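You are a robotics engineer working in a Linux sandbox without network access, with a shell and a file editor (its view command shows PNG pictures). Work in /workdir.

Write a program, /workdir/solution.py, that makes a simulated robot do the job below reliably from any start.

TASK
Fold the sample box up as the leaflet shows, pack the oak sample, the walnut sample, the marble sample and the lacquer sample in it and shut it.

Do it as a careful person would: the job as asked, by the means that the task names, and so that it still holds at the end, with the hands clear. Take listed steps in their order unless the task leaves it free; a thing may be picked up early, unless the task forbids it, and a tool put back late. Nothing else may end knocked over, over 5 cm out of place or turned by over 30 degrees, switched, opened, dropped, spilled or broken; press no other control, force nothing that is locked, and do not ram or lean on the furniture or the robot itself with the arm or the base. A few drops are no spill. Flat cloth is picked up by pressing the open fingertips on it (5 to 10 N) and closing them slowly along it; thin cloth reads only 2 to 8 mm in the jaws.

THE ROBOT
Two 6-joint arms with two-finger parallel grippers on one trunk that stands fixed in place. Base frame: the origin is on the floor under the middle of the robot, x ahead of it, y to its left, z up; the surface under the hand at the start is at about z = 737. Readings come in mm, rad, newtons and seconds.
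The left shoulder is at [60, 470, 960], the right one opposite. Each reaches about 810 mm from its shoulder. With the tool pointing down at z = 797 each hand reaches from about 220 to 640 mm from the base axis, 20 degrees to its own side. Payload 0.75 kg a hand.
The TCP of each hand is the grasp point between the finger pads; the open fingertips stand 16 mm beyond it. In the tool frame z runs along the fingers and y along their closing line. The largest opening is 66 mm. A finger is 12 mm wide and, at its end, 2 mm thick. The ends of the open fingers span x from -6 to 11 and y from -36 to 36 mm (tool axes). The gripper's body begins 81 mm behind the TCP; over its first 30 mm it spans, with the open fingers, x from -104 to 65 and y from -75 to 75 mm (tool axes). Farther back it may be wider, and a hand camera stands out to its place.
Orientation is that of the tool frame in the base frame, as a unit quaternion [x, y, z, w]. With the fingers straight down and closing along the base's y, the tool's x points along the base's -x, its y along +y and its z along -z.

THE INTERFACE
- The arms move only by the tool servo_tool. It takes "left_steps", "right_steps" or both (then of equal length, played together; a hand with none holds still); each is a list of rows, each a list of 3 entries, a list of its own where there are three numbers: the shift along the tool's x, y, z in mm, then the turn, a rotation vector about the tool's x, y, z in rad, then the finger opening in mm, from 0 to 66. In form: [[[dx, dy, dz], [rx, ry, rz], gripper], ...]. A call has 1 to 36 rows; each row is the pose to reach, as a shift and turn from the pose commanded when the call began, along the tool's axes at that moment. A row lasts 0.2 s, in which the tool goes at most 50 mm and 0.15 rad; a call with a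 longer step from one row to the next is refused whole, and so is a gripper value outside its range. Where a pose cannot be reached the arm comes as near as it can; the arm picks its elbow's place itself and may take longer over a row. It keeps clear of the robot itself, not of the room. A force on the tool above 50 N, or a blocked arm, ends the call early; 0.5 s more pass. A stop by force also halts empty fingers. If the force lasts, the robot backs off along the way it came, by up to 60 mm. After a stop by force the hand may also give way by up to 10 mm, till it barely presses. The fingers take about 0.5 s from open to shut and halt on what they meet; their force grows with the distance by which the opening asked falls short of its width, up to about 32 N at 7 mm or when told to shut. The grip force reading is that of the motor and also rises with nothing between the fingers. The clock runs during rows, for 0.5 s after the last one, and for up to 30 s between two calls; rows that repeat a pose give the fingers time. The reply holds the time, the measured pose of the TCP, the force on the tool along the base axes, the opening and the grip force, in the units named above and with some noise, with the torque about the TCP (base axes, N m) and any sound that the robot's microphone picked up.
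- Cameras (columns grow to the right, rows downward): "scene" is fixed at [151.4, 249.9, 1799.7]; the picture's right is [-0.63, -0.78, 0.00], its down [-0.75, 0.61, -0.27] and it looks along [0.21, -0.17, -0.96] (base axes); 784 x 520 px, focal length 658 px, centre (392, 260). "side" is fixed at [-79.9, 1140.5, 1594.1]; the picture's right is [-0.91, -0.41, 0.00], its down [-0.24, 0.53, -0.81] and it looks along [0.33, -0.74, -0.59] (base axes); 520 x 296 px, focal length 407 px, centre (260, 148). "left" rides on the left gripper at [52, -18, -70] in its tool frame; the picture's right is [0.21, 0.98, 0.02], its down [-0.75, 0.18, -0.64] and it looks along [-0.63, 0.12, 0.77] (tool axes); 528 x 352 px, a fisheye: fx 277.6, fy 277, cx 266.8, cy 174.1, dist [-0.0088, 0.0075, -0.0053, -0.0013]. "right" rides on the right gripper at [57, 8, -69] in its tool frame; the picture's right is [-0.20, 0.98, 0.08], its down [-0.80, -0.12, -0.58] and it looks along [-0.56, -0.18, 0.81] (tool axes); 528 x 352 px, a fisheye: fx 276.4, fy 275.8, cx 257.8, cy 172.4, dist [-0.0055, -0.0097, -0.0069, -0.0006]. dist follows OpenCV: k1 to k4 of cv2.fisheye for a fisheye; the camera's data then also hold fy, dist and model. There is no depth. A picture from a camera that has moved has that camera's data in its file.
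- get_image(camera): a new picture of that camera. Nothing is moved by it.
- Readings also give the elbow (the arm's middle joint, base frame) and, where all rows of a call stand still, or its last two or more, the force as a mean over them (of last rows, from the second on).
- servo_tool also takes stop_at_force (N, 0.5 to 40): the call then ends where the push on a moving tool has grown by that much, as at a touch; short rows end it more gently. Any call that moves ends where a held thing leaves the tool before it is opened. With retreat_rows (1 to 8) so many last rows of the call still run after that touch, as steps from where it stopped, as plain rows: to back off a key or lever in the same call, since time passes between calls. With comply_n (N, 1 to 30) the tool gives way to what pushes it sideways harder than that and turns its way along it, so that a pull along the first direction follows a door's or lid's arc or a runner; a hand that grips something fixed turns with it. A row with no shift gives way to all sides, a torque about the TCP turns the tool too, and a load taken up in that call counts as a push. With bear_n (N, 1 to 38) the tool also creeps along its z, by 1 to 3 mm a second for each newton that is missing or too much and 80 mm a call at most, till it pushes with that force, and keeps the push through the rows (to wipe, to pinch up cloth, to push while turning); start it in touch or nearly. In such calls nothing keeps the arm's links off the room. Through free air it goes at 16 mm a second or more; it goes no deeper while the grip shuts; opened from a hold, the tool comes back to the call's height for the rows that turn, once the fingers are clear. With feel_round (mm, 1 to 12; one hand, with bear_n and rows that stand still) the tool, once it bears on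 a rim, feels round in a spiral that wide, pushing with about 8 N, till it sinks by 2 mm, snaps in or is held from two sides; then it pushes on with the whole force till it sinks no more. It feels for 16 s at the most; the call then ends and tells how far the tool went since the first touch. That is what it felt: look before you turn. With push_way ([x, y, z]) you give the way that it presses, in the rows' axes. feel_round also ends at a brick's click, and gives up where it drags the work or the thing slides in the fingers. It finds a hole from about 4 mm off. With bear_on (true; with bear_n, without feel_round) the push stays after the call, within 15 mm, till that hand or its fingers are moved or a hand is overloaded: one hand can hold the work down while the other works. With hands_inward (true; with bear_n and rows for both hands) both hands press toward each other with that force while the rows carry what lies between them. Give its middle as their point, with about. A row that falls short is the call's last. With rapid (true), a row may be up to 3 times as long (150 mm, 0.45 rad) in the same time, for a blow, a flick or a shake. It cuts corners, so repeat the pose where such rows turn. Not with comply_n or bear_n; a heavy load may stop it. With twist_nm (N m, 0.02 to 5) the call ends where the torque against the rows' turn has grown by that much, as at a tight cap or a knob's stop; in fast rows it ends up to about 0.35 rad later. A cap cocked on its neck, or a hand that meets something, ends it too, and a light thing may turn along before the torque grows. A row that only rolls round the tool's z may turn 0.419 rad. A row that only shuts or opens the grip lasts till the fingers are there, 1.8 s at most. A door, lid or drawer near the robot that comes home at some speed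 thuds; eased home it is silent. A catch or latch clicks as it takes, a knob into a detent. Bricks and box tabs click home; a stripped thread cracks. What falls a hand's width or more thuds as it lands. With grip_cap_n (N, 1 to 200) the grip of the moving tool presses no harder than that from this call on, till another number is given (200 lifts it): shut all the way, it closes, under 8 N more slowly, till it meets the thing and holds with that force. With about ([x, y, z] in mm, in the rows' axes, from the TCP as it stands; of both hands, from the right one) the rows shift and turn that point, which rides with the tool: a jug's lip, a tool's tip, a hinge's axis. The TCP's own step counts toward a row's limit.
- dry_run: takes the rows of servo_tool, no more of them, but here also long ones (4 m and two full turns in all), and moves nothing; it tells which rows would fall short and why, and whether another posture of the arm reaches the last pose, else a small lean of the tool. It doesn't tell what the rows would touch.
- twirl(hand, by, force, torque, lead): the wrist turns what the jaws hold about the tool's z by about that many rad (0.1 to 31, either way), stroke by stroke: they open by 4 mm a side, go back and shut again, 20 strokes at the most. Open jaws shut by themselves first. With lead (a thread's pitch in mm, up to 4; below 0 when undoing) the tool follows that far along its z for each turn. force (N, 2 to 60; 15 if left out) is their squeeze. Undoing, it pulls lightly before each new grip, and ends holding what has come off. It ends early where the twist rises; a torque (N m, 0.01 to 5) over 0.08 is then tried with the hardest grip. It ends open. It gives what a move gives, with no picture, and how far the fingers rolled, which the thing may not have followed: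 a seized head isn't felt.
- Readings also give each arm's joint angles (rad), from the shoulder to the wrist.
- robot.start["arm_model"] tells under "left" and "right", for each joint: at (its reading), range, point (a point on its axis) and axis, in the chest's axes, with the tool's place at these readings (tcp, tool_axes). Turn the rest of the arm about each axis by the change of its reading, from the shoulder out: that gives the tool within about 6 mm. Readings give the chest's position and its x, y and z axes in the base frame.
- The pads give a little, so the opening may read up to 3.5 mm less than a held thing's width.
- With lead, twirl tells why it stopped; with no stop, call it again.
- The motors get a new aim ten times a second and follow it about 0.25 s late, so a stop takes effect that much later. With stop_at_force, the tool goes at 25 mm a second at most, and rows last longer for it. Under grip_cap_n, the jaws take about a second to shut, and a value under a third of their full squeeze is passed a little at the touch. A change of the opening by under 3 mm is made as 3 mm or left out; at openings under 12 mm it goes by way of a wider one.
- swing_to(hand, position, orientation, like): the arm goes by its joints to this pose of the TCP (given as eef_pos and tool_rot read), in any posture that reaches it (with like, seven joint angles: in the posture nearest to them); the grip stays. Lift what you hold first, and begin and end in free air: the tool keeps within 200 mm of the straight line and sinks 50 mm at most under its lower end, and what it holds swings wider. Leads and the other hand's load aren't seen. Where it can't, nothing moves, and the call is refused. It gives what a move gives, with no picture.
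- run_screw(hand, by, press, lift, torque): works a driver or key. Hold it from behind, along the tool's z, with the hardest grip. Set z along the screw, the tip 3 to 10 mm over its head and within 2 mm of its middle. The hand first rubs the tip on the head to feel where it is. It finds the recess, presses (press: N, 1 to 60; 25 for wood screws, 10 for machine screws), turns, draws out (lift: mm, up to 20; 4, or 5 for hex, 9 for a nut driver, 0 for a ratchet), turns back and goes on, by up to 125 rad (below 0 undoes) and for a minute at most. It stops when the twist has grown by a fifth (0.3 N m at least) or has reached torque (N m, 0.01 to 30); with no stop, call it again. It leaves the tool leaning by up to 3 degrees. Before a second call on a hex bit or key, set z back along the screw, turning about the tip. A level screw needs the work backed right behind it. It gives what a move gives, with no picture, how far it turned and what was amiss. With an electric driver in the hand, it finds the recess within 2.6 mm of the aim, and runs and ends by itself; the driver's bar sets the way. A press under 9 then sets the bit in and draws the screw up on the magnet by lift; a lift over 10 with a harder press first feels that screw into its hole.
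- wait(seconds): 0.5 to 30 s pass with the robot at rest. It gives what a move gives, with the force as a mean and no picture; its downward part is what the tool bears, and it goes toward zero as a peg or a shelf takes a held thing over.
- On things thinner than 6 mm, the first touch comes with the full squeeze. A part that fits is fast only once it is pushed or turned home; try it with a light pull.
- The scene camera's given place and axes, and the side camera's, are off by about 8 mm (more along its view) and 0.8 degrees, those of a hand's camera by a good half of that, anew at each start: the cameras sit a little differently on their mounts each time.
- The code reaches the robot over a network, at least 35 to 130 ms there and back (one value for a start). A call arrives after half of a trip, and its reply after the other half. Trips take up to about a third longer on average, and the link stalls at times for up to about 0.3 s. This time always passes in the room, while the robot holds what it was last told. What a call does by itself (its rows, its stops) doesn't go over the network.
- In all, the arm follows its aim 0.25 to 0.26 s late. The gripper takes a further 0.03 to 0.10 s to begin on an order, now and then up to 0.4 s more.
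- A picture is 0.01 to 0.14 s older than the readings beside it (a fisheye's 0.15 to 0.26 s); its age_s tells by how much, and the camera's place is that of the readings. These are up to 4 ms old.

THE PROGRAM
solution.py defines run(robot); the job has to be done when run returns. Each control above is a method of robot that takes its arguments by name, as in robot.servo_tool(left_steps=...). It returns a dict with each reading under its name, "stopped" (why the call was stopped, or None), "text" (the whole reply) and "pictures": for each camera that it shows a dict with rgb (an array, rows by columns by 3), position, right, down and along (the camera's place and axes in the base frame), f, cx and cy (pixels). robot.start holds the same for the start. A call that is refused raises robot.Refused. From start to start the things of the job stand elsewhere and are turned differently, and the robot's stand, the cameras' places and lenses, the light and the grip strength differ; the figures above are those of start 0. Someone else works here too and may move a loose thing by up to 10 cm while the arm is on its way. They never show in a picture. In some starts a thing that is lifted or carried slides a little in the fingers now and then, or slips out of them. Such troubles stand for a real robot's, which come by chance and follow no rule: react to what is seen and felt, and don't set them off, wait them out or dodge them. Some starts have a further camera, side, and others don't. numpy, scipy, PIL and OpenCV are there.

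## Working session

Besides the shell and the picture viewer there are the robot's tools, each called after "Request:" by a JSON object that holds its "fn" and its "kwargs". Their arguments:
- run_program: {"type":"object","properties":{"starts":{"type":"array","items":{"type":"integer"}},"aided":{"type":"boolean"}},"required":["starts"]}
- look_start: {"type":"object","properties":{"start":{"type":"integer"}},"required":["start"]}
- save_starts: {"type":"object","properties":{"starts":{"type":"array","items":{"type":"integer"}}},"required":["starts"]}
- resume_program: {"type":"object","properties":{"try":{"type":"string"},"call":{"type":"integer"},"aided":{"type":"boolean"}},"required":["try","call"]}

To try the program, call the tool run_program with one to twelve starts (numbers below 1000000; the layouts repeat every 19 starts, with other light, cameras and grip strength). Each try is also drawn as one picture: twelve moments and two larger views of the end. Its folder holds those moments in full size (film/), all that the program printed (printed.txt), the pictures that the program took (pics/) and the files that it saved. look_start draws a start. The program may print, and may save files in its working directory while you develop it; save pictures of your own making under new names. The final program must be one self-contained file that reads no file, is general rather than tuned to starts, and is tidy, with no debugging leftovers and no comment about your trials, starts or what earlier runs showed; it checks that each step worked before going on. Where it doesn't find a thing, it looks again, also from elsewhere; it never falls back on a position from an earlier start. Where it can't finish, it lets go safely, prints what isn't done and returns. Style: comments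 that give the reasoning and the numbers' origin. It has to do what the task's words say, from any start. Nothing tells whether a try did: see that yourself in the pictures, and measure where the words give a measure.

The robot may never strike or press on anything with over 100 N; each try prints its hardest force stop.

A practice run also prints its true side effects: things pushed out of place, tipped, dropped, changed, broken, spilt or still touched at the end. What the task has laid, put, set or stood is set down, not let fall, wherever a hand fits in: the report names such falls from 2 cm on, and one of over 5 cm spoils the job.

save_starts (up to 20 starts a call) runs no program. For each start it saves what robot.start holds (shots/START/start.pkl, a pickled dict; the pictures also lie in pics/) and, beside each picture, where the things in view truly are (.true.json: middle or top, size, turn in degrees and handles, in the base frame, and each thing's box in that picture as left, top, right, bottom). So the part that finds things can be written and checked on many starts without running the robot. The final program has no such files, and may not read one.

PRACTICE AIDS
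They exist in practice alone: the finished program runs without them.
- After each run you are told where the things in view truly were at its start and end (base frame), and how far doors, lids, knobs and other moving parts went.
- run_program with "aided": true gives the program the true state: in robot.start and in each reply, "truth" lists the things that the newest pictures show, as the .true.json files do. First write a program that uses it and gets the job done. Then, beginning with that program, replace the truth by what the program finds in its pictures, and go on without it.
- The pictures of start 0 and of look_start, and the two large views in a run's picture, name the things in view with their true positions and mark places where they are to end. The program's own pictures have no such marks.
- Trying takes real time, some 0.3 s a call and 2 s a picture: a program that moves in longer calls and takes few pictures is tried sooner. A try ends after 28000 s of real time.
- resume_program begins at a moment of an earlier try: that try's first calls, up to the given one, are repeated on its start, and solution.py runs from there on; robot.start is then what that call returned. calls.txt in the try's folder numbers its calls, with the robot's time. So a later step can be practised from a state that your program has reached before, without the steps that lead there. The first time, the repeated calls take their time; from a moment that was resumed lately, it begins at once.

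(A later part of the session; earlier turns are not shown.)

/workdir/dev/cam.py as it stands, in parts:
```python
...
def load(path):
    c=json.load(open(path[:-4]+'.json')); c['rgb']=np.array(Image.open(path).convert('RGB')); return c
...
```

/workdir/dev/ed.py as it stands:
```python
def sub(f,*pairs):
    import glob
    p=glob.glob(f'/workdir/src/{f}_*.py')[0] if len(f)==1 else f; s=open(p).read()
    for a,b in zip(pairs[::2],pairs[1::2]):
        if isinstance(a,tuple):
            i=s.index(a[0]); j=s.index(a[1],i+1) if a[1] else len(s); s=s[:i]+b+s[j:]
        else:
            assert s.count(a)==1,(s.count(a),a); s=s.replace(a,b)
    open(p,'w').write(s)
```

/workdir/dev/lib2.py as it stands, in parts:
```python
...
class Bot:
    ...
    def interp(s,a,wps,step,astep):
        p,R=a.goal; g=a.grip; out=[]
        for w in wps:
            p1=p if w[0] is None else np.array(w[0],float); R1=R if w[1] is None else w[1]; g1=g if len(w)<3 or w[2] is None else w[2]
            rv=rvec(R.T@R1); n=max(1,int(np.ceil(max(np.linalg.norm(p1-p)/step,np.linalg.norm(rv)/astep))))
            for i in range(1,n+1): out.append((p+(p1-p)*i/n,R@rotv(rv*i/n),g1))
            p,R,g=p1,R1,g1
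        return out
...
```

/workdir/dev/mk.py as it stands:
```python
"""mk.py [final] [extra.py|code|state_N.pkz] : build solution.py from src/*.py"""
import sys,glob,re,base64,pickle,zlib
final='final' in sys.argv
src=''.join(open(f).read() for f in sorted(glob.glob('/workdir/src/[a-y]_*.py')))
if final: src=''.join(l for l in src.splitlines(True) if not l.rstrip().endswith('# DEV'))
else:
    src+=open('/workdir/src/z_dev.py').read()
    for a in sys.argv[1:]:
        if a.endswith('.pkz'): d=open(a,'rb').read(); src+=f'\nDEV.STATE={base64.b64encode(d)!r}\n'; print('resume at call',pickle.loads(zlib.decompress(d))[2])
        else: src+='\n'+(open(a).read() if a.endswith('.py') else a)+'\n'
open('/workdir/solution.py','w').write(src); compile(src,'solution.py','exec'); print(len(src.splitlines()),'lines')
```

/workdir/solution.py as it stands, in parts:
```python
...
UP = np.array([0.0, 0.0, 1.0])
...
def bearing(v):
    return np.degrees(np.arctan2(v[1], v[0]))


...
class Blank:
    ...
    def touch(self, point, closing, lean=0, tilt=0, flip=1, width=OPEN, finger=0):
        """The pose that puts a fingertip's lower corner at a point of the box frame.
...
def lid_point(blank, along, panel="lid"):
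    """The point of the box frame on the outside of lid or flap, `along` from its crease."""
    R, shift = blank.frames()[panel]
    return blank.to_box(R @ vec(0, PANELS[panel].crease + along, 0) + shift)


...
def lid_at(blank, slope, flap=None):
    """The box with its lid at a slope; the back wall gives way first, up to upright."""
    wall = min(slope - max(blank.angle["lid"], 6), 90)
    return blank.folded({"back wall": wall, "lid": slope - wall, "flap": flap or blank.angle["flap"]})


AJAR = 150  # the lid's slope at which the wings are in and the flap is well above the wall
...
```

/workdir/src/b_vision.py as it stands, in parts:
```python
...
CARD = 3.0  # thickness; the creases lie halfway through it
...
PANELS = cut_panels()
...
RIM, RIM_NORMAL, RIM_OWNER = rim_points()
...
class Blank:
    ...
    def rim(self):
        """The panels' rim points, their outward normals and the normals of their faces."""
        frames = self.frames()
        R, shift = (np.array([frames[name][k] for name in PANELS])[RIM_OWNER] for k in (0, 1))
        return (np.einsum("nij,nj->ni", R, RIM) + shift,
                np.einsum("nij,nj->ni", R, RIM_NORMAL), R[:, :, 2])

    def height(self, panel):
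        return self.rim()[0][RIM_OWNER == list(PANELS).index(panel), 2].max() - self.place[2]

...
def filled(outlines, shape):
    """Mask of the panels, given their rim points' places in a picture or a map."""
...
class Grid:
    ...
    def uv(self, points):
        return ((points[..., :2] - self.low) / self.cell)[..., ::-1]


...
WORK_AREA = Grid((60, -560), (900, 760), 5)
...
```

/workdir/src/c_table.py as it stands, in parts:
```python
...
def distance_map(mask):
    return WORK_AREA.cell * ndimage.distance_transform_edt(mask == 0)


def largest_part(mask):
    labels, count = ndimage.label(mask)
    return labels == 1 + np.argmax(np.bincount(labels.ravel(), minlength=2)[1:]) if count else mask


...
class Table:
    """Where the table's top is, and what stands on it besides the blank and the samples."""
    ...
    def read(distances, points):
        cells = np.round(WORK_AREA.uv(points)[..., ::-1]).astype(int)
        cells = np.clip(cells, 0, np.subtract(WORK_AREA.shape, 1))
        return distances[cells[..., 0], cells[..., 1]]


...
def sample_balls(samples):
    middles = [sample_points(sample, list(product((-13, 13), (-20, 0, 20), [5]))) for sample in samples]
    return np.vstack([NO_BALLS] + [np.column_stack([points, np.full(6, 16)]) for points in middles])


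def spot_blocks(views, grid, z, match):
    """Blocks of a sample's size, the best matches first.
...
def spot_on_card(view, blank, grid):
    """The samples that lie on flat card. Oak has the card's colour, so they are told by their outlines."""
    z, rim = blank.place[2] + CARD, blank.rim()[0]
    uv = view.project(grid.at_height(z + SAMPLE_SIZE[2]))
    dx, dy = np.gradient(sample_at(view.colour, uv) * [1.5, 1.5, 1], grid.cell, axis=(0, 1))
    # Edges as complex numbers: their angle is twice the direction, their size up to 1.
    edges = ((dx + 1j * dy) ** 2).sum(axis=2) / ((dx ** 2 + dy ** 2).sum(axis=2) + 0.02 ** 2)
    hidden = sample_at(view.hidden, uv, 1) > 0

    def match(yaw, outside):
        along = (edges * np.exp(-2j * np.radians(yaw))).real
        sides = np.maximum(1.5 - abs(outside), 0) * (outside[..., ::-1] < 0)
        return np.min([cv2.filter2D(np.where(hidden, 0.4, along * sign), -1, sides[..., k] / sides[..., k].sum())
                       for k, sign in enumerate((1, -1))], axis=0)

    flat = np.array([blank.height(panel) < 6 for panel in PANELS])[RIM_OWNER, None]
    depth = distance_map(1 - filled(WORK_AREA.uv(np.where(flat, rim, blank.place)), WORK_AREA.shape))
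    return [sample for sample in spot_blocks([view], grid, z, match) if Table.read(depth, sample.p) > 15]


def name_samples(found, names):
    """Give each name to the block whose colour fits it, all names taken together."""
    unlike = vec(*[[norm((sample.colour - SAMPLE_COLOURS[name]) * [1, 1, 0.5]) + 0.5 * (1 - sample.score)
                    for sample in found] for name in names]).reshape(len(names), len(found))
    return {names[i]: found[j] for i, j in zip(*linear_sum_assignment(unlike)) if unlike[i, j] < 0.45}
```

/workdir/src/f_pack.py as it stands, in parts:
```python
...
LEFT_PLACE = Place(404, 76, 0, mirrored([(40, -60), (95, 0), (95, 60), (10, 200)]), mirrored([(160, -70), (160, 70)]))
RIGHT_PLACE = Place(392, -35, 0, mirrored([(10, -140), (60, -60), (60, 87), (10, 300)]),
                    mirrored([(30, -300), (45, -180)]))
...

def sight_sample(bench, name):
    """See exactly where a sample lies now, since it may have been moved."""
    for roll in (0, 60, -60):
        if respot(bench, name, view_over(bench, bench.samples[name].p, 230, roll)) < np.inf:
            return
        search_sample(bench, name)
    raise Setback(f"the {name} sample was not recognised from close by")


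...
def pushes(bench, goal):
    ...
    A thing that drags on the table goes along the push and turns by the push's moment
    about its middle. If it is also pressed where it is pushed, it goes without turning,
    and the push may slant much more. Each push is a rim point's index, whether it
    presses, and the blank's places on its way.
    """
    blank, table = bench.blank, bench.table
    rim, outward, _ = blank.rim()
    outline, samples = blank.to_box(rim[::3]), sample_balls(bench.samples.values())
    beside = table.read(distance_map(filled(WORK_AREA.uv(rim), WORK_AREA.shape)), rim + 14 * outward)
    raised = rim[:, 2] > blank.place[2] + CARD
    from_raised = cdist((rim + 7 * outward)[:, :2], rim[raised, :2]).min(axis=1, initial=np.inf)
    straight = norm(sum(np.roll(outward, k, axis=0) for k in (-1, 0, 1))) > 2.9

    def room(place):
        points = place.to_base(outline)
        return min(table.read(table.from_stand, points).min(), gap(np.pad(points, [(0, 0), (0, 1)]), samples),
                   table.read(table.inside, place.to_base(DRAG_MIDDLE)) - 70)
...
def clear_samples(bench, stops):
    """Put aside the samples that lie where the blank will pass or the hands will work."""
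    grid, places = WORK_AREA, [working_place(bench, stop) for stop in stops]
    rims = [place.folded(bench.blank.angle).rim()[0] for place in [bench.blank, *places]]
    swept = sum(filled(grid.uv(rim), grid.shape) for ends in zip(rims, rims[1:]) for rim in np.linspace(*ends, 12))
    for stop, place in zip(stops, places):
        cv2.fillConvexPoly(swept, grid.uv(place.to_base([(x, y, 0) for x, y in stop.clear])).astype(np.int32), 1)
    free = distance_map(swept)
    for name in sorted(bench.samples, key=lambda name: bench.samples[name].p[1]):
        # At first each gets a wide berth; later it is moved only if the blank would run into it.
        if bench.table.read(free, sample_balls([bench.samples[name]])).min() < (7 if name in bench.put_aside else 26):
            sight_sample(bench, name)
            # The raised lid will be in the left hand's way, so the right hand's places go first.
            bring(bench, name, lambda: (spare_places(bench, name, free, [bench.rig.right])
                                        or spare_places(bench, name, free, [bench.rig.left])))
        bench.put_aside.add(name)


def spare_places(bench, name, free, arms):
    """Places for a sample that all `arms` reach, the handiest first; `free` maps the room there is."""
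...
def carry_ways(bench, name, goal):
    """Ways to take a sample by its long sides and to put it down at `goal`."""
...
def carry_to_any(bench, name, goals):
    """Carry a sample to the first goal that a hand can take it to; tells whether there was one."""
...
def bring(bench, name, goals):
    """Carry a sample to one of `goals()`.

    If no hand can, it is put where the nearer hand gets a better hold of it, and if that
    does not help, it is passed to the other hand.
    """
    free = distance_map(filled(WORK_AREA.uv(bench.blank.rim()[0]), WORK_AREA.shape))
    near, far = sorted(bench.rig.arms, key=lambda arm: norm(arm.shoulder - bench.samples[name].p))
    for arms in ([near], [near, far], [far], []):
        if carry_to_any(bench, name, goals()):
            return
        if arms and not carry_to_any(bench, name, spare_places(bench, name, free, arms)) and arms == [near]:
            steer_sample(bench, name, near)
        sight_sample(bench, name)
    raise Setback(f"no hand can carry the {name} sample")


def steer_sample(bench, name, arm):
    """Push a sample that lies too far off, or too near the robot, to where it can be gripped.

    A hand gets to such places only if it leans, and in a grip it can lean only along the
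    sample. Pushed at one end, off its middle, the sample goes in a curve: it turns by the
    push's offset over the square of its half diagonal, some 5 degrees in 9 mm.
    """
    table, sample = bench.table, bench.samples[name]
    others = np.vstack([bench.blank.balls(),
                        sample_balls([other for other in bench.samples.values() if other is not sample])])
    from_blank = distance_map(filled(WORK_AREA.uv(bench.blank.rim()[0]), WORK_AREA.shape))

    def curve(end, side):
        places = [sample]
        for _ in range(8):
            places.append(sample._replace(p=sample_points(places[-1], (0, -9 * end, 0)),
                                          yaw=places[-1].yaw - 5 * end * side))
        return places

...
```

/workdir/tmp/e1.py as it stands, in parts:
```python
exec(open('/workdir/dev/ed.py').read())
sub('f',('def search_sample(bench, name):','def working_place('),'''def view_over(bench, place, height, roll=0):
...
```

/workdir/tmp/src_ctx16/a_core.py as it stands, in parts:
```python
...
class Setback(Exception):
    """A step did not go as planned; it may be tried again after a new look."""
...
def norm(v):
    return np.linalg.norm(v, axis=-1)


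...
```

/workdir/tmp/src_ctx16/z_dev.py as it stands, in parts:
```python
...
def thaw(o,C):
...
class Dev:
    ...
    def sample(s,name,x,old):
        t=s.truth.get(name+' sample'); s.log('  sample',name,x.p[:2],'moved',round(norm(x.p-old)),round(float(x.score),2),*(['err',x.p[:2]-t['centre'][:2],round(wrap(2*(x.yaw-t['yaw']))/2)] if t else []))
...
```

```bash
cd /workdir && python3 - <<'E'
exec(open('/workdir/dev/ed.py').read())
sub('c','''    z, rim = blank.place[2] + CARD, blank.rim()[0]
''','''    z = blank.place[2] + CARD
''',('''    flat = np.array([blank.height''','def name_samples'),'''    return [sample for sample in spot_blocks([view], grid, z, match) if Table.read(within_card(blank), sample.p) > 15]


''','''def largest_part(''','''def beside_card(blank):
    """Map of the distance from the blank."""
    return distance_map(filled(WORK_AREA.uv(blank.rim()[0]), WORK_AREA.shape))


def within_card(blank):
    """Map of the distance from the edge of the panels that lie flat, measured inward."""
    flat = np.array([blank.height(panel) < 6 for panel in PANELS])[RIM_OWNER, None]
    return distance_map(1 - filled(WORK_AREA.uv(np.where(flat, blank.rim()[0], blank.place)), WORK_AREA.shape))


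def largest_part(''')
sub('f',"beside = table.read(distance_map(filled(WORK_AREA.uv(rim), WORK_AREA.shape)), rim + 14 * outward)","beside = table.read(beside_card(blank), rim + 14 * outward)",
"from_blank = distance_map(filled(WORK_AREA.uv(bench.blank.rim()[0]), WORK_AREA.shape))","from_blank = beside_card(bench.blank)",
"(7 if name in bench.put_aside else 26)","(1 if name in bench.put_aside else 26)",
"later it is moved only if the blank would run into it.","later it is moved only if it lies well in the blank's way.",
('''    does not help, it is passed''','''        sight_sample(bench, name)
    raise Setback(f"no hand can'''),'''    does not help, it is passed to the other hand: beside the blank, or else on it.
    """
    near, far = sorted(bench.rig.arms, key=lambda arm: norm(arm.shoulder - bench.samples[name].p))
    for arms in ([near], [near, far], [far], []):
        if carry_to_any(bench, name, goals()):
            return
        rooms = [beside_card(bench.blank), within_card(bench.blank)][:len(arms)]
        places = [place for free in rooms for place in spare_places(bench, name, free, arms)]
        if not carry_to_any(bench, name, places) and arms == [near]:
            steer_sample(bench, name, near)
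''')
import pickle,zlib
st,vs,T,fr=pickle.loads(zlib.decompress(open('runs/128_start81/look_0356.pkz','rb').read()))
open('tmp/s81.pkz','wb').write(zlib.compress(pickle.dumps((st,2,356,T))))
E
cat > tmp/t4.py <<'E'
exec(open('/workdir/dev/load.py').read())
for n in ('0317','0356'):
    st,vs,T,fr=pickle.loads(zlib.decompress(open(f'runs/128_start81/look_{n}.pkz','rb').read())); b=thaw(st,{})
    print({k:s.p[:2].round() for k,s in b.samples.items()})
    sight_sample=lambda *a:None
    def bring(bench,name,goals):
        g=goals(); print(name,'goals',[x.p[:2] for x in g][:5],[len(carry_ways(b,name,x)) for x in g][:9])
        for free in(beside_card(b.blank),within_card(b.blank)):
            h=spare_places(b,name,free,b.rig.arms); print(len(h),[(x.p[:2],len(carry_ways(b,name,x))) for x in h[:4]])
    clear_samples(b,[LEFT_PLACE,RIGHT_PLACE])
E
python3 tmp/t4.py; grep -E "^#(279|28[0-9]|29[0-9]|30[0-9]) " runs/128_start81/log.txt | cut -c1-110 | head -14
```

```text
{'oak': array([610., -50.]), 'walnut': array([ 560., -230.]), 'marble': array([600., 180.]), 'lacquer': array([ 610., -150.])}
oak goals [array([640.,  90.]), array([610., 280.]), array([610., 270.]), array([620., 290.]), array([630.,  80.])] [0, 0, 0, 0, 0, 0, 0, 0, 0]
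0 []
30 [(array([420.,   0.]), 4), (array([440.,   0.]), 4), (array([420.,  10.]), 4), (array([430.,  10.]), 4)]
{'oak': array([ 473., -171.]), 'walnut': array([ 560., -230.]), 'marble': array([600., 180.]), 'lacquer': array([ 610., -150.])}
oak goals [array([640.,  90.]), array([610., 280.]), array([610., 270.]), array([630., 270.]), array([630.,  90.])] [0, 0, 0, 0, 0, 0, 0, 0, 0]
0 []
30 [(array([410.,   0.]), 18), (array([410.,  10.]), 16), (array([410., -10.]), 21), (array([430., -20.]), 21)]
#285   drop 2.7 lag 0,1,0 push 0,0,-21 w65.5 F24 err -6,5,0,0 
#287   tipped -1.4 G7 lag 0,2,0 push 0,0,-21 w54.8 F22 err -5,6,0,0 
#288   tipped -3.4 G2 lag -1,1,0 push 0,0,-21 w52.5 F13 err -5,6,0,0 
#289   tipped -2.4 G1 lag 1,1,-1 push 4,0,-21 w52.2 F20 err -7,6,0,0 
#290   tipped -2.2 G8 lag 2,1,0 push 4,0,-21 w51.8 F20 err -8,6,0,0 
#291   tipped 2.0 G8 lag 2,0,-1 push 4,0,-21 w51.8 F22 err -10,7,0,0 LS=5
#296   tipped 18.0 G15 lag 6,0,-1 push 8,0,-46 w50.7 F39 err -18,7,0,0 LS=21
#301   tipped 38.0 G0 lag 9,0,-2 push 8,0,-30 w41.1 F30 err -28,6,0,-1 LS=9
#308   look 0.97 [440.  65.] 10 err -2,2,0,0 
#308 SETBACK the left side did not come up
```

```bash
cd /workdir && python3 - <<'E'
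exec(open('/workdir/dev/ed.py').read())
sub('f',('''    for name in sorted(bench.samples, key''','''            # The raised lid will be'''),'''
    def in_the_way(name):
        # At first each gets a wide berth; later it is moved only if it lies well in the blank's way.
        return Table.read(free, sample_balls([bench.samples[name]])).min() < (1 if name in bench.put_aside else 26)

    for name in sorted(bench.samples, key=lambda name: bench.samples[name].p[1]):
        if in_the_way(name):
            sight_sample(bench, name)
        if in_the_way(name):
''')
E
python3 dev/mk.py tmp/s81.pkz "DEV.patience=16"
```

```text
resume at call 356
2731 lines
```

Request:
{"fn": "resume_program", "kwargs": {"try": "128_start81", "call": 356, "aided": true}}

```text
start 81: the program ran to its end; ended at 2289 s after 660 calls; force stops 0; side effects: none; picture: runs/129_start81/film.png
truly, at the start (base frame, mm): sample box middle [304.0, 249.0, 746.0], turned 48.0 degrees; oak sample middle [579.0, 3.0, 753.0], turned 156.0 degrees; sample box inside top [303.0, 250.0, 748.0], turned 48.0 degrees; walnut sample middle [547.0, -100.0, 753.0], turned -81.0 degrees; marble sample middle [604.0, 117.0, 753.0], turned -145.0 degrees; lacquer sample middle [442.0, -24.0, 753.0], turned 88.0 degrees; sample box left front ear middle [311.0, 88.0, 746.0], turned to -0.0 degrees (shut 90.0, open 0.0); sample box front wall middle [387.0, 176.0, 746.0], turned to -0.0 degrees (shut 90.0, open 0.0); sample box wall top middle [407.0, 157.0, 746.0], turned to -0.0 degrees (shut 90.0, open 0.0); sample box inner wall middle [427.0, 140.0, 746.0], turned to 0.0 degrees (shut 90.0, open 0.0); sample box right front ear middle [465.0, 261.0, 746.0], turned to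 -0.0 degrees (shut 90.0, open 0.0); sample box right side middle [381.0, 336.0, 746.0], turned to 0.0 degrees (shut 90.0, open 0.0); sample box left side middle [227.0, 163.0, 746.0], turned to 0.0 degrees (shut 90.0, open 0.0); sample box back wall middle [221.0, 323.0, 746.0], turned to -0.0 degrees (shut 90.0, open 0.0); sample box right back ear middle [298.0, 409.0, 746.0], turned to 0.0 degrees (shut 90.0, open 0.0); sample box left back ear middle [145.0, 236.0, 746.0], turned to 0.0 degrees (shut 90.0, open 0.0)
truly, at the end (base frame, mm): sample box middle [406.0, -28.0, 746.0], turned 7.0 degrees; oak sample middle [436.0, 17.0, 756.0], turned 7.0 degrees; sample box inside top [406.0, -26.0, 748.0], turned 7.0 degrees; walnut sample middle [369.0, 8.0, 756.0], turned 7.0 degrees; marble sample middle [378.0, -58.0, 756.0], turned -172.0 degrees; lacquer sample middle [444.0, -46.0, 756.0], turned -173.0 degrees; leaflet middle [492.0, 554.0, 877.0], turned -49.0 degrees; sample box left front ear middle [355.0, -118.0, 770.0], turned to 89.6 degrees (shut 90.0, open 0.0); sample box wall top middle [417.0, -110.0, 794.0], turned to 93.7 degrees (shut 90.0, open 0.0); sample box front wall middle [418.0, -114.0, 770.0], turned to 89.4 degrees (shut 90.0, open 0.0); sample box inner wall middle [417.0, -107.0, 770.0], turned to 85.4 degrees (shut 90.0, open 0.0); sample box lid flap middle [416.0, -102.0, 774.0], turned to 86.8 degrees (shut 90.0, open 0.0); sample box left back ear middle [331.0, 47.0, 770.0], turned to 89.4 degrees (shut 90.0, open 0.0); sample box back wall middle [395.0, 59.0, 770.0], turned to 87.4 degrees (shut 90.0, open 0.0); sample box right front ear middle [479.0, -102.0, 770.0], turned to 89.6 degrees (shut 90.0, open 0.0);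 sample box left side middle [315.0, -39.0, 770.0], turned to 89.7 degrees (shut 90.0, open 0.0)
truly, parts that move: sample box left front ear turns from 90 (shut) to 0 (open) degrees: -0 at the start, -0.4 to 144.8 on the way, 89.6 at the end; sample box front wall turns from 90 (shut) to 0 (open) degrees: -0 at the start, -0.1 to 93.4 on the way, 89.4 at the end; sample box wall top turns from 90 (shut) to 0 (open) degrees: -0 at the start, -0 to 98.3 on the way, 93.7 at the end; sample box inner wall turns from 90 (shut) to 0 (open) degrees: 0 at the start, -0.2 to 108.3 on the way, 85.4 at the end; sample box right front ear turns from 90 (shut) to 0 (open) degrees: -0 at the start, -2.1 to 146.3 on the way, 89.6 at the end; sample box right side turns from 90 (shut) to 0 (open) degrees: 0 at the start, 0 to 134.3 on the way, 89.7 at the end; sample box left side turns from 90 (shut) to 0 (open) degrees: 0 at the start, 0 to 134.2 on the way, 89.7 at the end; sample box back wall turns from 90 (shut) to 0 (open) degrees: -0 at the start, -2.1 to 90.6 on the way, 87.4 at the end
```

```bash
cd /workdir && grep -E "oak" runs/129*/log.txt | cut -c1-100 | head -24; python3 dev/sum.py 129 | cut -c1-200
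```

```text
#359   sample oak [ 473. -171.] moved 0 0.97 err [-3.  1.] -2
#359 plan carry the oak sample right (0, 0, 1, 0) 33 33
#364   sample oak [ 474.5 -171. ] moved 2 0.97 err [-1.5  1. ] -2
#378   sample oak [ 470. -180.] moved 0 0.97 err [-2.  1.] -1
#380   sample oak [ 468.5 -180. ] moved 2 0.97 err [-3.5  1. ] -2
#380 plan carry the oak sample right (12, 0, 1, 0) 32 32
#385   sample oak [ 471.5 -180. ] moved 3 0.97 err [-0.5  1. ] -2
#397   sample oak [410.   0.] moved 0 0.97 err [1. 2.] -1
#399   sample oak [405.5  -1.5] moved 6 0.86 err [-3.5  0.5] 1
#400 plan carry the oak sample left (36, 0, 1, 0) 13 13
#404   sample oak [405.5  -1.5] moved 0 0.76 err [-3.5  0.5] 1
#418   sample oak [640.  90.] moved 0 0.86 err [-3.  1.] 1
#876 ===== 14 pack the oak sample t=1975
#881   sample oak [641.5  90. ] moved 2 0.97 err [-1.5  1. ] 0
#881 plan carry the oak sample left (36, 10, 1, 0) 5 5
#886   sample oak [641.5  90. ] moved 0 0.94 err [-1.5  1. ] 0
#900   sample oak [428.7  24.3] moved 0 0.97 err [-3.3  3.3] 0
#903   sample oak [428.7  21.3] moved 3 0.87 err [-3.3  0.3] 0
## 129_start81 last step 18 pushes 4 maxerr 3 LS134 RS134 RBE159 LBE155 RFE146 LFE144 rWT94 [9]tight1 RW150 LW155 FL111 bFL108 fL93
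```

```bash
cd /workdir && python3 dev/mk.py final && (python3 -m pyflakes solution.py 2>&1 | head); grep -n "DEV\|truth\|open(\|pickle" solution.py | head; awk 'length>120' solution.py | wc -l; python3 - <<'E'
import ast,re,tokenize,collections
s=open('/workdir/solution.py').read(); t=ast.parse(s)
names=collections.Counter(re.findall(r'[A-Za-z_]\w*',re.sub(r'#.*','',s)))
for n in ast.walk(t):
    if isinstance(n,(ast.FunctionDef,ast.ClassDef)) and names[n.name]<2: print('unused',n.name)
    if isinstance(n,ast.alias) and names[n.asname or n.name]<2: print('unused import',n.name)
    if isinstance(n,ast.Attribute) and isinstance(n.ctx,ast.Store) and not any(isinstance(m,ast.Attribute) and m.attr==n.attr and isinstance(m.ctx,ast.Load) for m in ast.walk(t)): print('attr never read',n.attr)
    if isinstance(n,(ast.FunctionDef,ast.Module)):
        st={m.id for m in ast.walk(n) if isinstance(m,ast.Name) and isinstance(m.ctx,ast.Store)}; ld={m.id for m in ast.walk(n) if isinstance(m,ast.Name) and isinstance(m.ctx,ast.Load)}
        if st-ld-{'_'}: print('unused local',getattr(n,'name','module'),st-ld-{'_'})
import builtins
defd={m.id for m in ast.walk(t) if isinstance(m,ast.Name) and isinstance(m.ctx,ast.Store)}|{m.name for m in ast.walk(t) if isinstance(m,(ast.FunctionDef,ast.ClassDef,ast.ExceptHandler))}|{m.arg for m in ast.walk(t) if isinstance(m,ast.arg)}|{(m.asname or m.name) for m in ast.walk(t) if isinstance(m,ast.alias)}|set(dir(builtins))
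print('undefined',{m.id for m in ast.walk(t) if isinstance(m,ast.Name)}-defd)
txt=[(k.start[0],k.string) for k in tokenize.generate_tokens(open('/workdir/solution.py').readline) if k.type==tokenize.COMMENT or (k.type==tokenize.STRING and k.string.startswith('"""'))]
for l,c in txt:
    if re.search(r'\b(starts?|runs?|trials?|tried|earlier|tests?|practice|measured|fitted|seen to|showed|found)\b',c): print(l,c[:150].replace('\n',' '))
E
sed -n 1,45p solution.py; tail -32 solution.py
```

```text
2577 lines
python3.13: No module named pyflakes
3
unused run
undefined set()
1 """Fold the sample box, pack the four samples in it and shut it.  The blank lies loose and its creases spring back, so it is first slid to where both 
26 """A step did not go as planned; it may be tried again after a new look."""
153 # Balls that cover the hand, measured in pictures of it: tool x, tool y (a finger's
591 # till the table has been found
664 # The blank as measured in calibrated pictures of it. Each panel has the panel it
799 # Rim points found in a picture: which ones, on which face, where, the edge's normal
800 # there, and how many points were due to be found.
1060 """Map of the distance from the edge of the panels that lie flat, measured inward."""
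1719 # The strip may start half folded. The fingertip leads it once it slopes by less than
"""Fold the sample box, pack the four samples in it and shut it.

The blank lies loose and its creases spring back, so it is first slid to where both
arms reach it: one hand holds it down while the other bends a panel past its place.
The hand cameras are calibrated on the flat blank, and after every step a hinged
model of the blank is fitted to their pictures to see what the step achieved.

Lengths are in mm, forces in N, joint angles in rad and all other angles in degrees.
The box frame has its origin on the table under the middle of the box's floor, with
y toward the lid and z up.
"""
import re
from collections import namedtuple
from functools import lru_cache
from itertools import product

import cv2
import numpy as np
from scipy import ndimage
from scipy.optimize import linear_sum_assignment
from scipy.spatial.distance import cdist
from scipy.spatial.transform import Rotation


class Setback(Exception):
    """A step did not go as planned; it may be tried again after a new look."""


class OutOfReach(Setback):
    """No hand can do a step with the things where they are."""


class GiveUp(Exception):
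    """The job cannot be finished."""


# ---------------------------------------------------------------- geometry

UP = np.array([0.0, 0.0, 1.0])

# A pose of a hand: the point midway between its fingertips, its axes, its opening.
Pose = namedtuple("Pose", "p R width")


def vec(*values):
def attempt(bench, place, step, *arguments):
    """Do a step; after a setback let go, see how the box stands and try again."""
    leeway = 25
    for count in range(TRIES):
        bench.setbacks = count
        try:
            if count:
                bench.let_go()
                if bench.table:
                    bench.look_again()
            if place:
                slide_box(bench, place, leeway)
            return step(bench, *arguments)
        except Setback as setback:
            if count == TRIES - 1:
                raise GiveUp(setback) from None
            leeway = 10 if isinstance(setback, OutOfReach) or count % 3 == 2 else 25


def run(robot):
    bench = Bench(robot)
    for index, (what, *how) in enumerate(STEPS):
        try:
            attempt(bench, *how)
        except GiveUp as reason:
            print(f"Could not {what}: {reason}.")
            print("Not done:", "; ".join(entry[0] for entry in STEPS[index:]))
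            break
    try:
        bench.let_go()
    except Setback as setback:
        print(f"The hands could not be drawn back: {setback}.")
```

```bash
cd /workdir && awk 'length>120 {print FILENAME": "FNR": "$0}' src/*.py; wc -l solution.py; head -60 solution.py
```

```text
src/d_bench.py: 79:         DEV.log("survey", DEV.off(blank), [round(a.forward(r + a.offset)[0][2] - 6 * abs(a.forward(r + a.offset)[1][2, 0]) - blank.place[2] - CARD, 1) for a, r in self.touches])  # DEV
src/d_bench.py: 80:         DEV.save("sightings", (freeze(self), freeze([v for v, _ in self.sightings]), [(id(k), freeze(k)) for _, k in self.sightings], DEV.truth))  # DEV
src/d_bench.py: 263:         DEV.log("held", purpose, way.option, round(way.margin), hold.option, round(hold.margin), round(room(way, hold)), in_place(hold))  # DEV
src/e_fold.py: 73:         DEV.state(bench, f"tipped {np.degrees(np.arcsin(way.option[2] * pose.R[2, 1])):.1f} G{DEV.force.get(arm.name + '_grip', 0):.0f}", arm)  # DEV
src/e_fold.py: 131:                         lambda y, lean, tilt, flip: 0.1 * y + 0.15 * abs(lean) + tilt, sample_balls(bench.samples.values()))
src/e_fold.py: 488:         return [blank.touch(lid_point(lid_at(blank, slope), 95), 0, np.interp(slope, [40, AJAR], [62, last_lean]), 0, flip)
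src/f_pack.py: 179:                     return place.touch(edge + outward * (off - 22) + UP * CARD, bearing(outward), lean, -5, flip, 22, -1)
src/f_pack.py: 191:             DEV.state(bench, f"pushed {pressed} {RIM[index][:2].round()} to {places[-1].place[:2].round()} {places[-1].yaw:.0f}", way.arm)  # DEV
src/z_dev.py: 4:     if isinstance(o,Rig): return ('@rig',[freeze(a.__dict__) for a in o.arms],{k:v for k,v in o.__dict__.items() if k not in('robot','arms','left','right')})
src/z_dev.py: 5:     if isinstance(o,View): return ('@obj','View',freeze({k:v for k,v in o.__dict__.items() if k in 'arm rgb focal centre fisheye p R robot_balls reading width on_tool'.split()}))
src/z_dev.py: 6:     if isinstance(o,(Bench,Blank,Table)): return ('@obj',type(o).__name__,freeze({k:v for k,v in o.__dict__.items() if k!='sightings'}))
src/z_dev.py: 18:             r=C['rig']=Rig.__new__(Rig); r.__dict__.update(o[2]); r.robot=C.get('robot'); r.arms=[Arm.__new__(Arm) for _ in o[1]]; r.left,r.right=r.arms
src/z_dev.py: 23:         if k is Bench: x.sightings=[]; x.__dict__.setdefault('touches',[]); x.setbacks=0; x.__dict__.setdefault('last_unsure',{}); x.__dict__.setdefault('put_aside',set()); x.unsure=x.unsure if isinstance(x.unsure,dict) else {n:x.blank.angle[n]+25 for n in x.unsure}
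src/z_dev.py: 31:     n=0; truth={}; f=None; t=0; STATE=None; first=0; last=99; cheat=False; k=0; match=None; quiet=('plan press','plan look','plan rest','plan take','plan fold','plan raise','plan swing')
src/z_dev.py: 37:         s.n+=1; s.t=r.get('t',s.t); s.take(r); s.force={k:r.get(k+'_force',s.force.get(k)) for k in('left','right','left_grip','right_grip')}
src/z_dev.py: 39:             if l and not l.startswith(('t:','left_','right_','chest','left joints','right joints','taken','stops so far','every row')): s.log('!!',control,l[:160])
src/z_dev.py: 41:         s.fresh={t['name'].replace('sample box ','').replace('lid ',''):dict(t,n=s.n) for t in r.get('truth',[])}; s.truth=dict(s.truth,**s.fresh)
src/z_dev.py: 50:         print(s.n,a.side,int(free),int(a.command_known),*np.r_[a.goal_q,a.q,a.command+a.offset,a.heading,a.trim,a.push,a.lead(a.q,0)].round(5),file=s.jf,flush=True)
src/z_dev.py: 56:             st,s.first,s.n,s.truth=pickle.loads(zlib.decompress(base64.b64decode(s.STATE))); b=thaw(st,dict(robot=b.rig.robot))
src/z_dev.py: 68:         return f"err {d[0]:.0f},{d[1]:.0f},{d[2]:.0f},{wrap(k.yaw-t['yaw']):.0f}".replace('-0','0')+(f" tilt{t['tilt']}" if t['tilt'] else '')
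src/z_dev.py: 76:             if abs(t-s.said.get(n,0))>1.9 or bad: s.said[n]=t; out.append(f"{abbr(n)}={t:.0f}"+(f"(est {k.angle[n]:.0f})" if bad else ''))
src/z_dev.py: 80:         s.log(' ',tag,f'lag {f((a.pose.p-a.goal.p)@B)} push {f(a.push@B)} w{a.width:.1f} F{a.force:.0f}',s.off(b.blank),s.angles(),*([b.blank.to_box(a.pose.p+k*a.pose.R[:,1]*a.width/2) for k in(1,-1)] if s.tips else []))
src/z_dev.py: 82:         t=s.truth.get(name+' sample'); s.log('  sample',name,x.p[:2],'moved',round(norm(x.p-old)),round(float(x.score),2),*(['err',x.p[:2]-t['centre'][:2],round(wrap(2*(x.yaw-t['yaw']))/2)] if t else []))
src/z_dev.py: 89:             if 0<b.blank.angle['wall top']+b.blank.angle['inner wall']<50: b.blank.angle['inner wall']+=b.blank.angle['wall top']; b.blank.angle['wall top']=0
2577 solution.py
"""Fold the sample box, pack the four samples in it and shut it.

The blank lies loose and its creases spring back, so it is first slid to where both
arms reach it: one hand holds it down while the other bends a panel past its place.
The hand cameras are calibrated on the flat blank, and after every step a hinged
model of the blank is fitted to their pictures to see what the step achieved.

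Lengths are in mm, forces in N, joint angles in rad and all other angles in degrees.
The box frame has its origin on the table under the middle of the box's floor, with
y toward the lid and z up.
"""
import re
from collections import namedtuple
from functools import lru_cache
from itertools import product

import cv2
import numpy as np
from scipy import ndimage
from scipy.optimize import linear_sum_assignment
from scipy.spatial.distance import cdist
from scipy.spatial.transform import Rotation


class Setback(Exception):
    """A step did not go as planned; it may be tried again after a new look."""


class OutOfReach(Setback):
    """No hand can do a step with the things where they are."""


class GiveUp(Exception):
    """The job cannot be finished."""


# ---------------------------------------------------------------- geometry

UP = np.array([0.0, 0.0, 1.0])

# A pose of a hand: the point midway between its fingertips, its axes, its opening.
Pose = namedtuple("Pose", "p R width")


def vec(*values):
    return np.array(values, float)


def norm(v):
    return np.linalg.norm(v, axis=-1)


def cos_sin(angle):
    return vec(np.cos(np.radians(angle)), np.sin(np.radians(angle)))


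def level(angle):
    """The horizontal unit vector with that bearing."""
    return vec(*cos_sin(angle), 0)
```

```bash
cd /workdir && sed -n 125,134p src/e_fold.py; echo ...; sed -n 484,492p src/e_fold.py; echo ...; sed -n 174,182p src/f_pack.py
```

```text
        return [at(start, 53, first_tilt),
                *[at(max(angle, start + 10), 48, first_tilt, (4, 11)) for angle in (19, 35, 50, 65, 80)],
                *[at(angle, 37, 0) for angle in over]]

    if not 71 < blank.angle[side] < 100:
        ways = rig.ways(arm, make, product((25, 45, 65), LEANS, (-8, 0), FLIPS),
                        lambda y, lean, tilt, flip: 0.1 * y + 0.15 * abs(lean) + tilt, sample_balls(bench.samples.values()))
        # The wall comes far over the floor, so the holding fingers stand off the middle.
        ways = [way._replace(balls=np.vstack([way.balls, blank.folded({side: 125}).balls()])) for way in ways]
        way = bench.held(f"fold the {side}", ways, on_card(-40, -60, -105, x=-14 * level(outward)[0]), [0])
...
    """Two left fingertips push the lid over from behind, and keep it ajar."""
    blank, rig, arm = bench.blank, bench.rig, bench.rig.left

    def make(last_lean, flip):
        return [blank.touch(lid_point(lid_at(blank, slope), 95), 0, np.interp(slope, [40, AJAR], [62, last_lean]), 0, flip)
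                for slope in np.linspace(min(lid_slope(blank), AJAR) - 10, AJAR, 12)]

    if bench.setbacks:  # a tuck that failed may have bent the flap back
        bench.expect({"back wall": blank.angle["back wall"], "lid": blank.angle["lid"], "flap": 66})
...

        def make(lean, flip):
            def at(place, off, z):
                edge, outward = RIM[index] * [1, 1, 0] + UP * z, RIM_NORMAL[index]
                if pressed:  # one tip on the card carries the other 1 mm over the table
                    return place.touch(edge + outward * (off - 22) + UP * CARD, bearing(outward), lean, -5, flip, 22, -1)
                return place.touch(edge + outward * off, bearing(outward), lean, -8, flip, OPEN, 1)

            return [at(places[0], 7, 10), at(places[0], 7, 0), *[at(place, 3 * pressed, 0) for place in places]]
```

```bash
cd /workdir && cat > /tmp/e.py <<'EOF'
exec(open('/workdir/dev/ed.py').read())
sub('e', """lambda y, lean, tilt, flip: 0.1 * y + 0.15 * abs(lean) + tilt, sample_balls(bench.samples.values()))""",
"""lambda y, lean, tilt, flip: 0.1 * y + 0.15 * abs(lean) + tilt,
                        sample_balls(bench.samples.values()))""",
"""        return [blank.touch(lid_point(lid_at(blank, slope), 95), 0, np.interp(slope, [40, AJAR], [62, last_lean]), 0, flip)
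""",
"""        return [blank.touch(lid_point(lid_at(blank, slope), 95), 0,
                            np.interp(slope, [40, AJAR], [62, last_lean]), 0, flip)
""")
sub('f', """                    return place.touch(edge + outward * (off - 22) + UP * CARD, bearing(outward), lean, -5, flip, 22, -1)
""", """                    on_top = edge + outward * (off - 22) + UP * CARD
                    return place.touch(on_top, bearing(outward), lean, -5, flip, 22, -1)
""")
EOF
python3 /tmp/e.py && python3 dev/mk.py final && awk 'length>120' solution.py | wc -l && python3 -m py_compile solution.py && grep -c DEV solution.py; wc -l solution.py; cp -r src tmp/src_ctx17; cp solution.py tmp/final_a.py
```

```text
2580 lines
0
0
2580 solution.py
```

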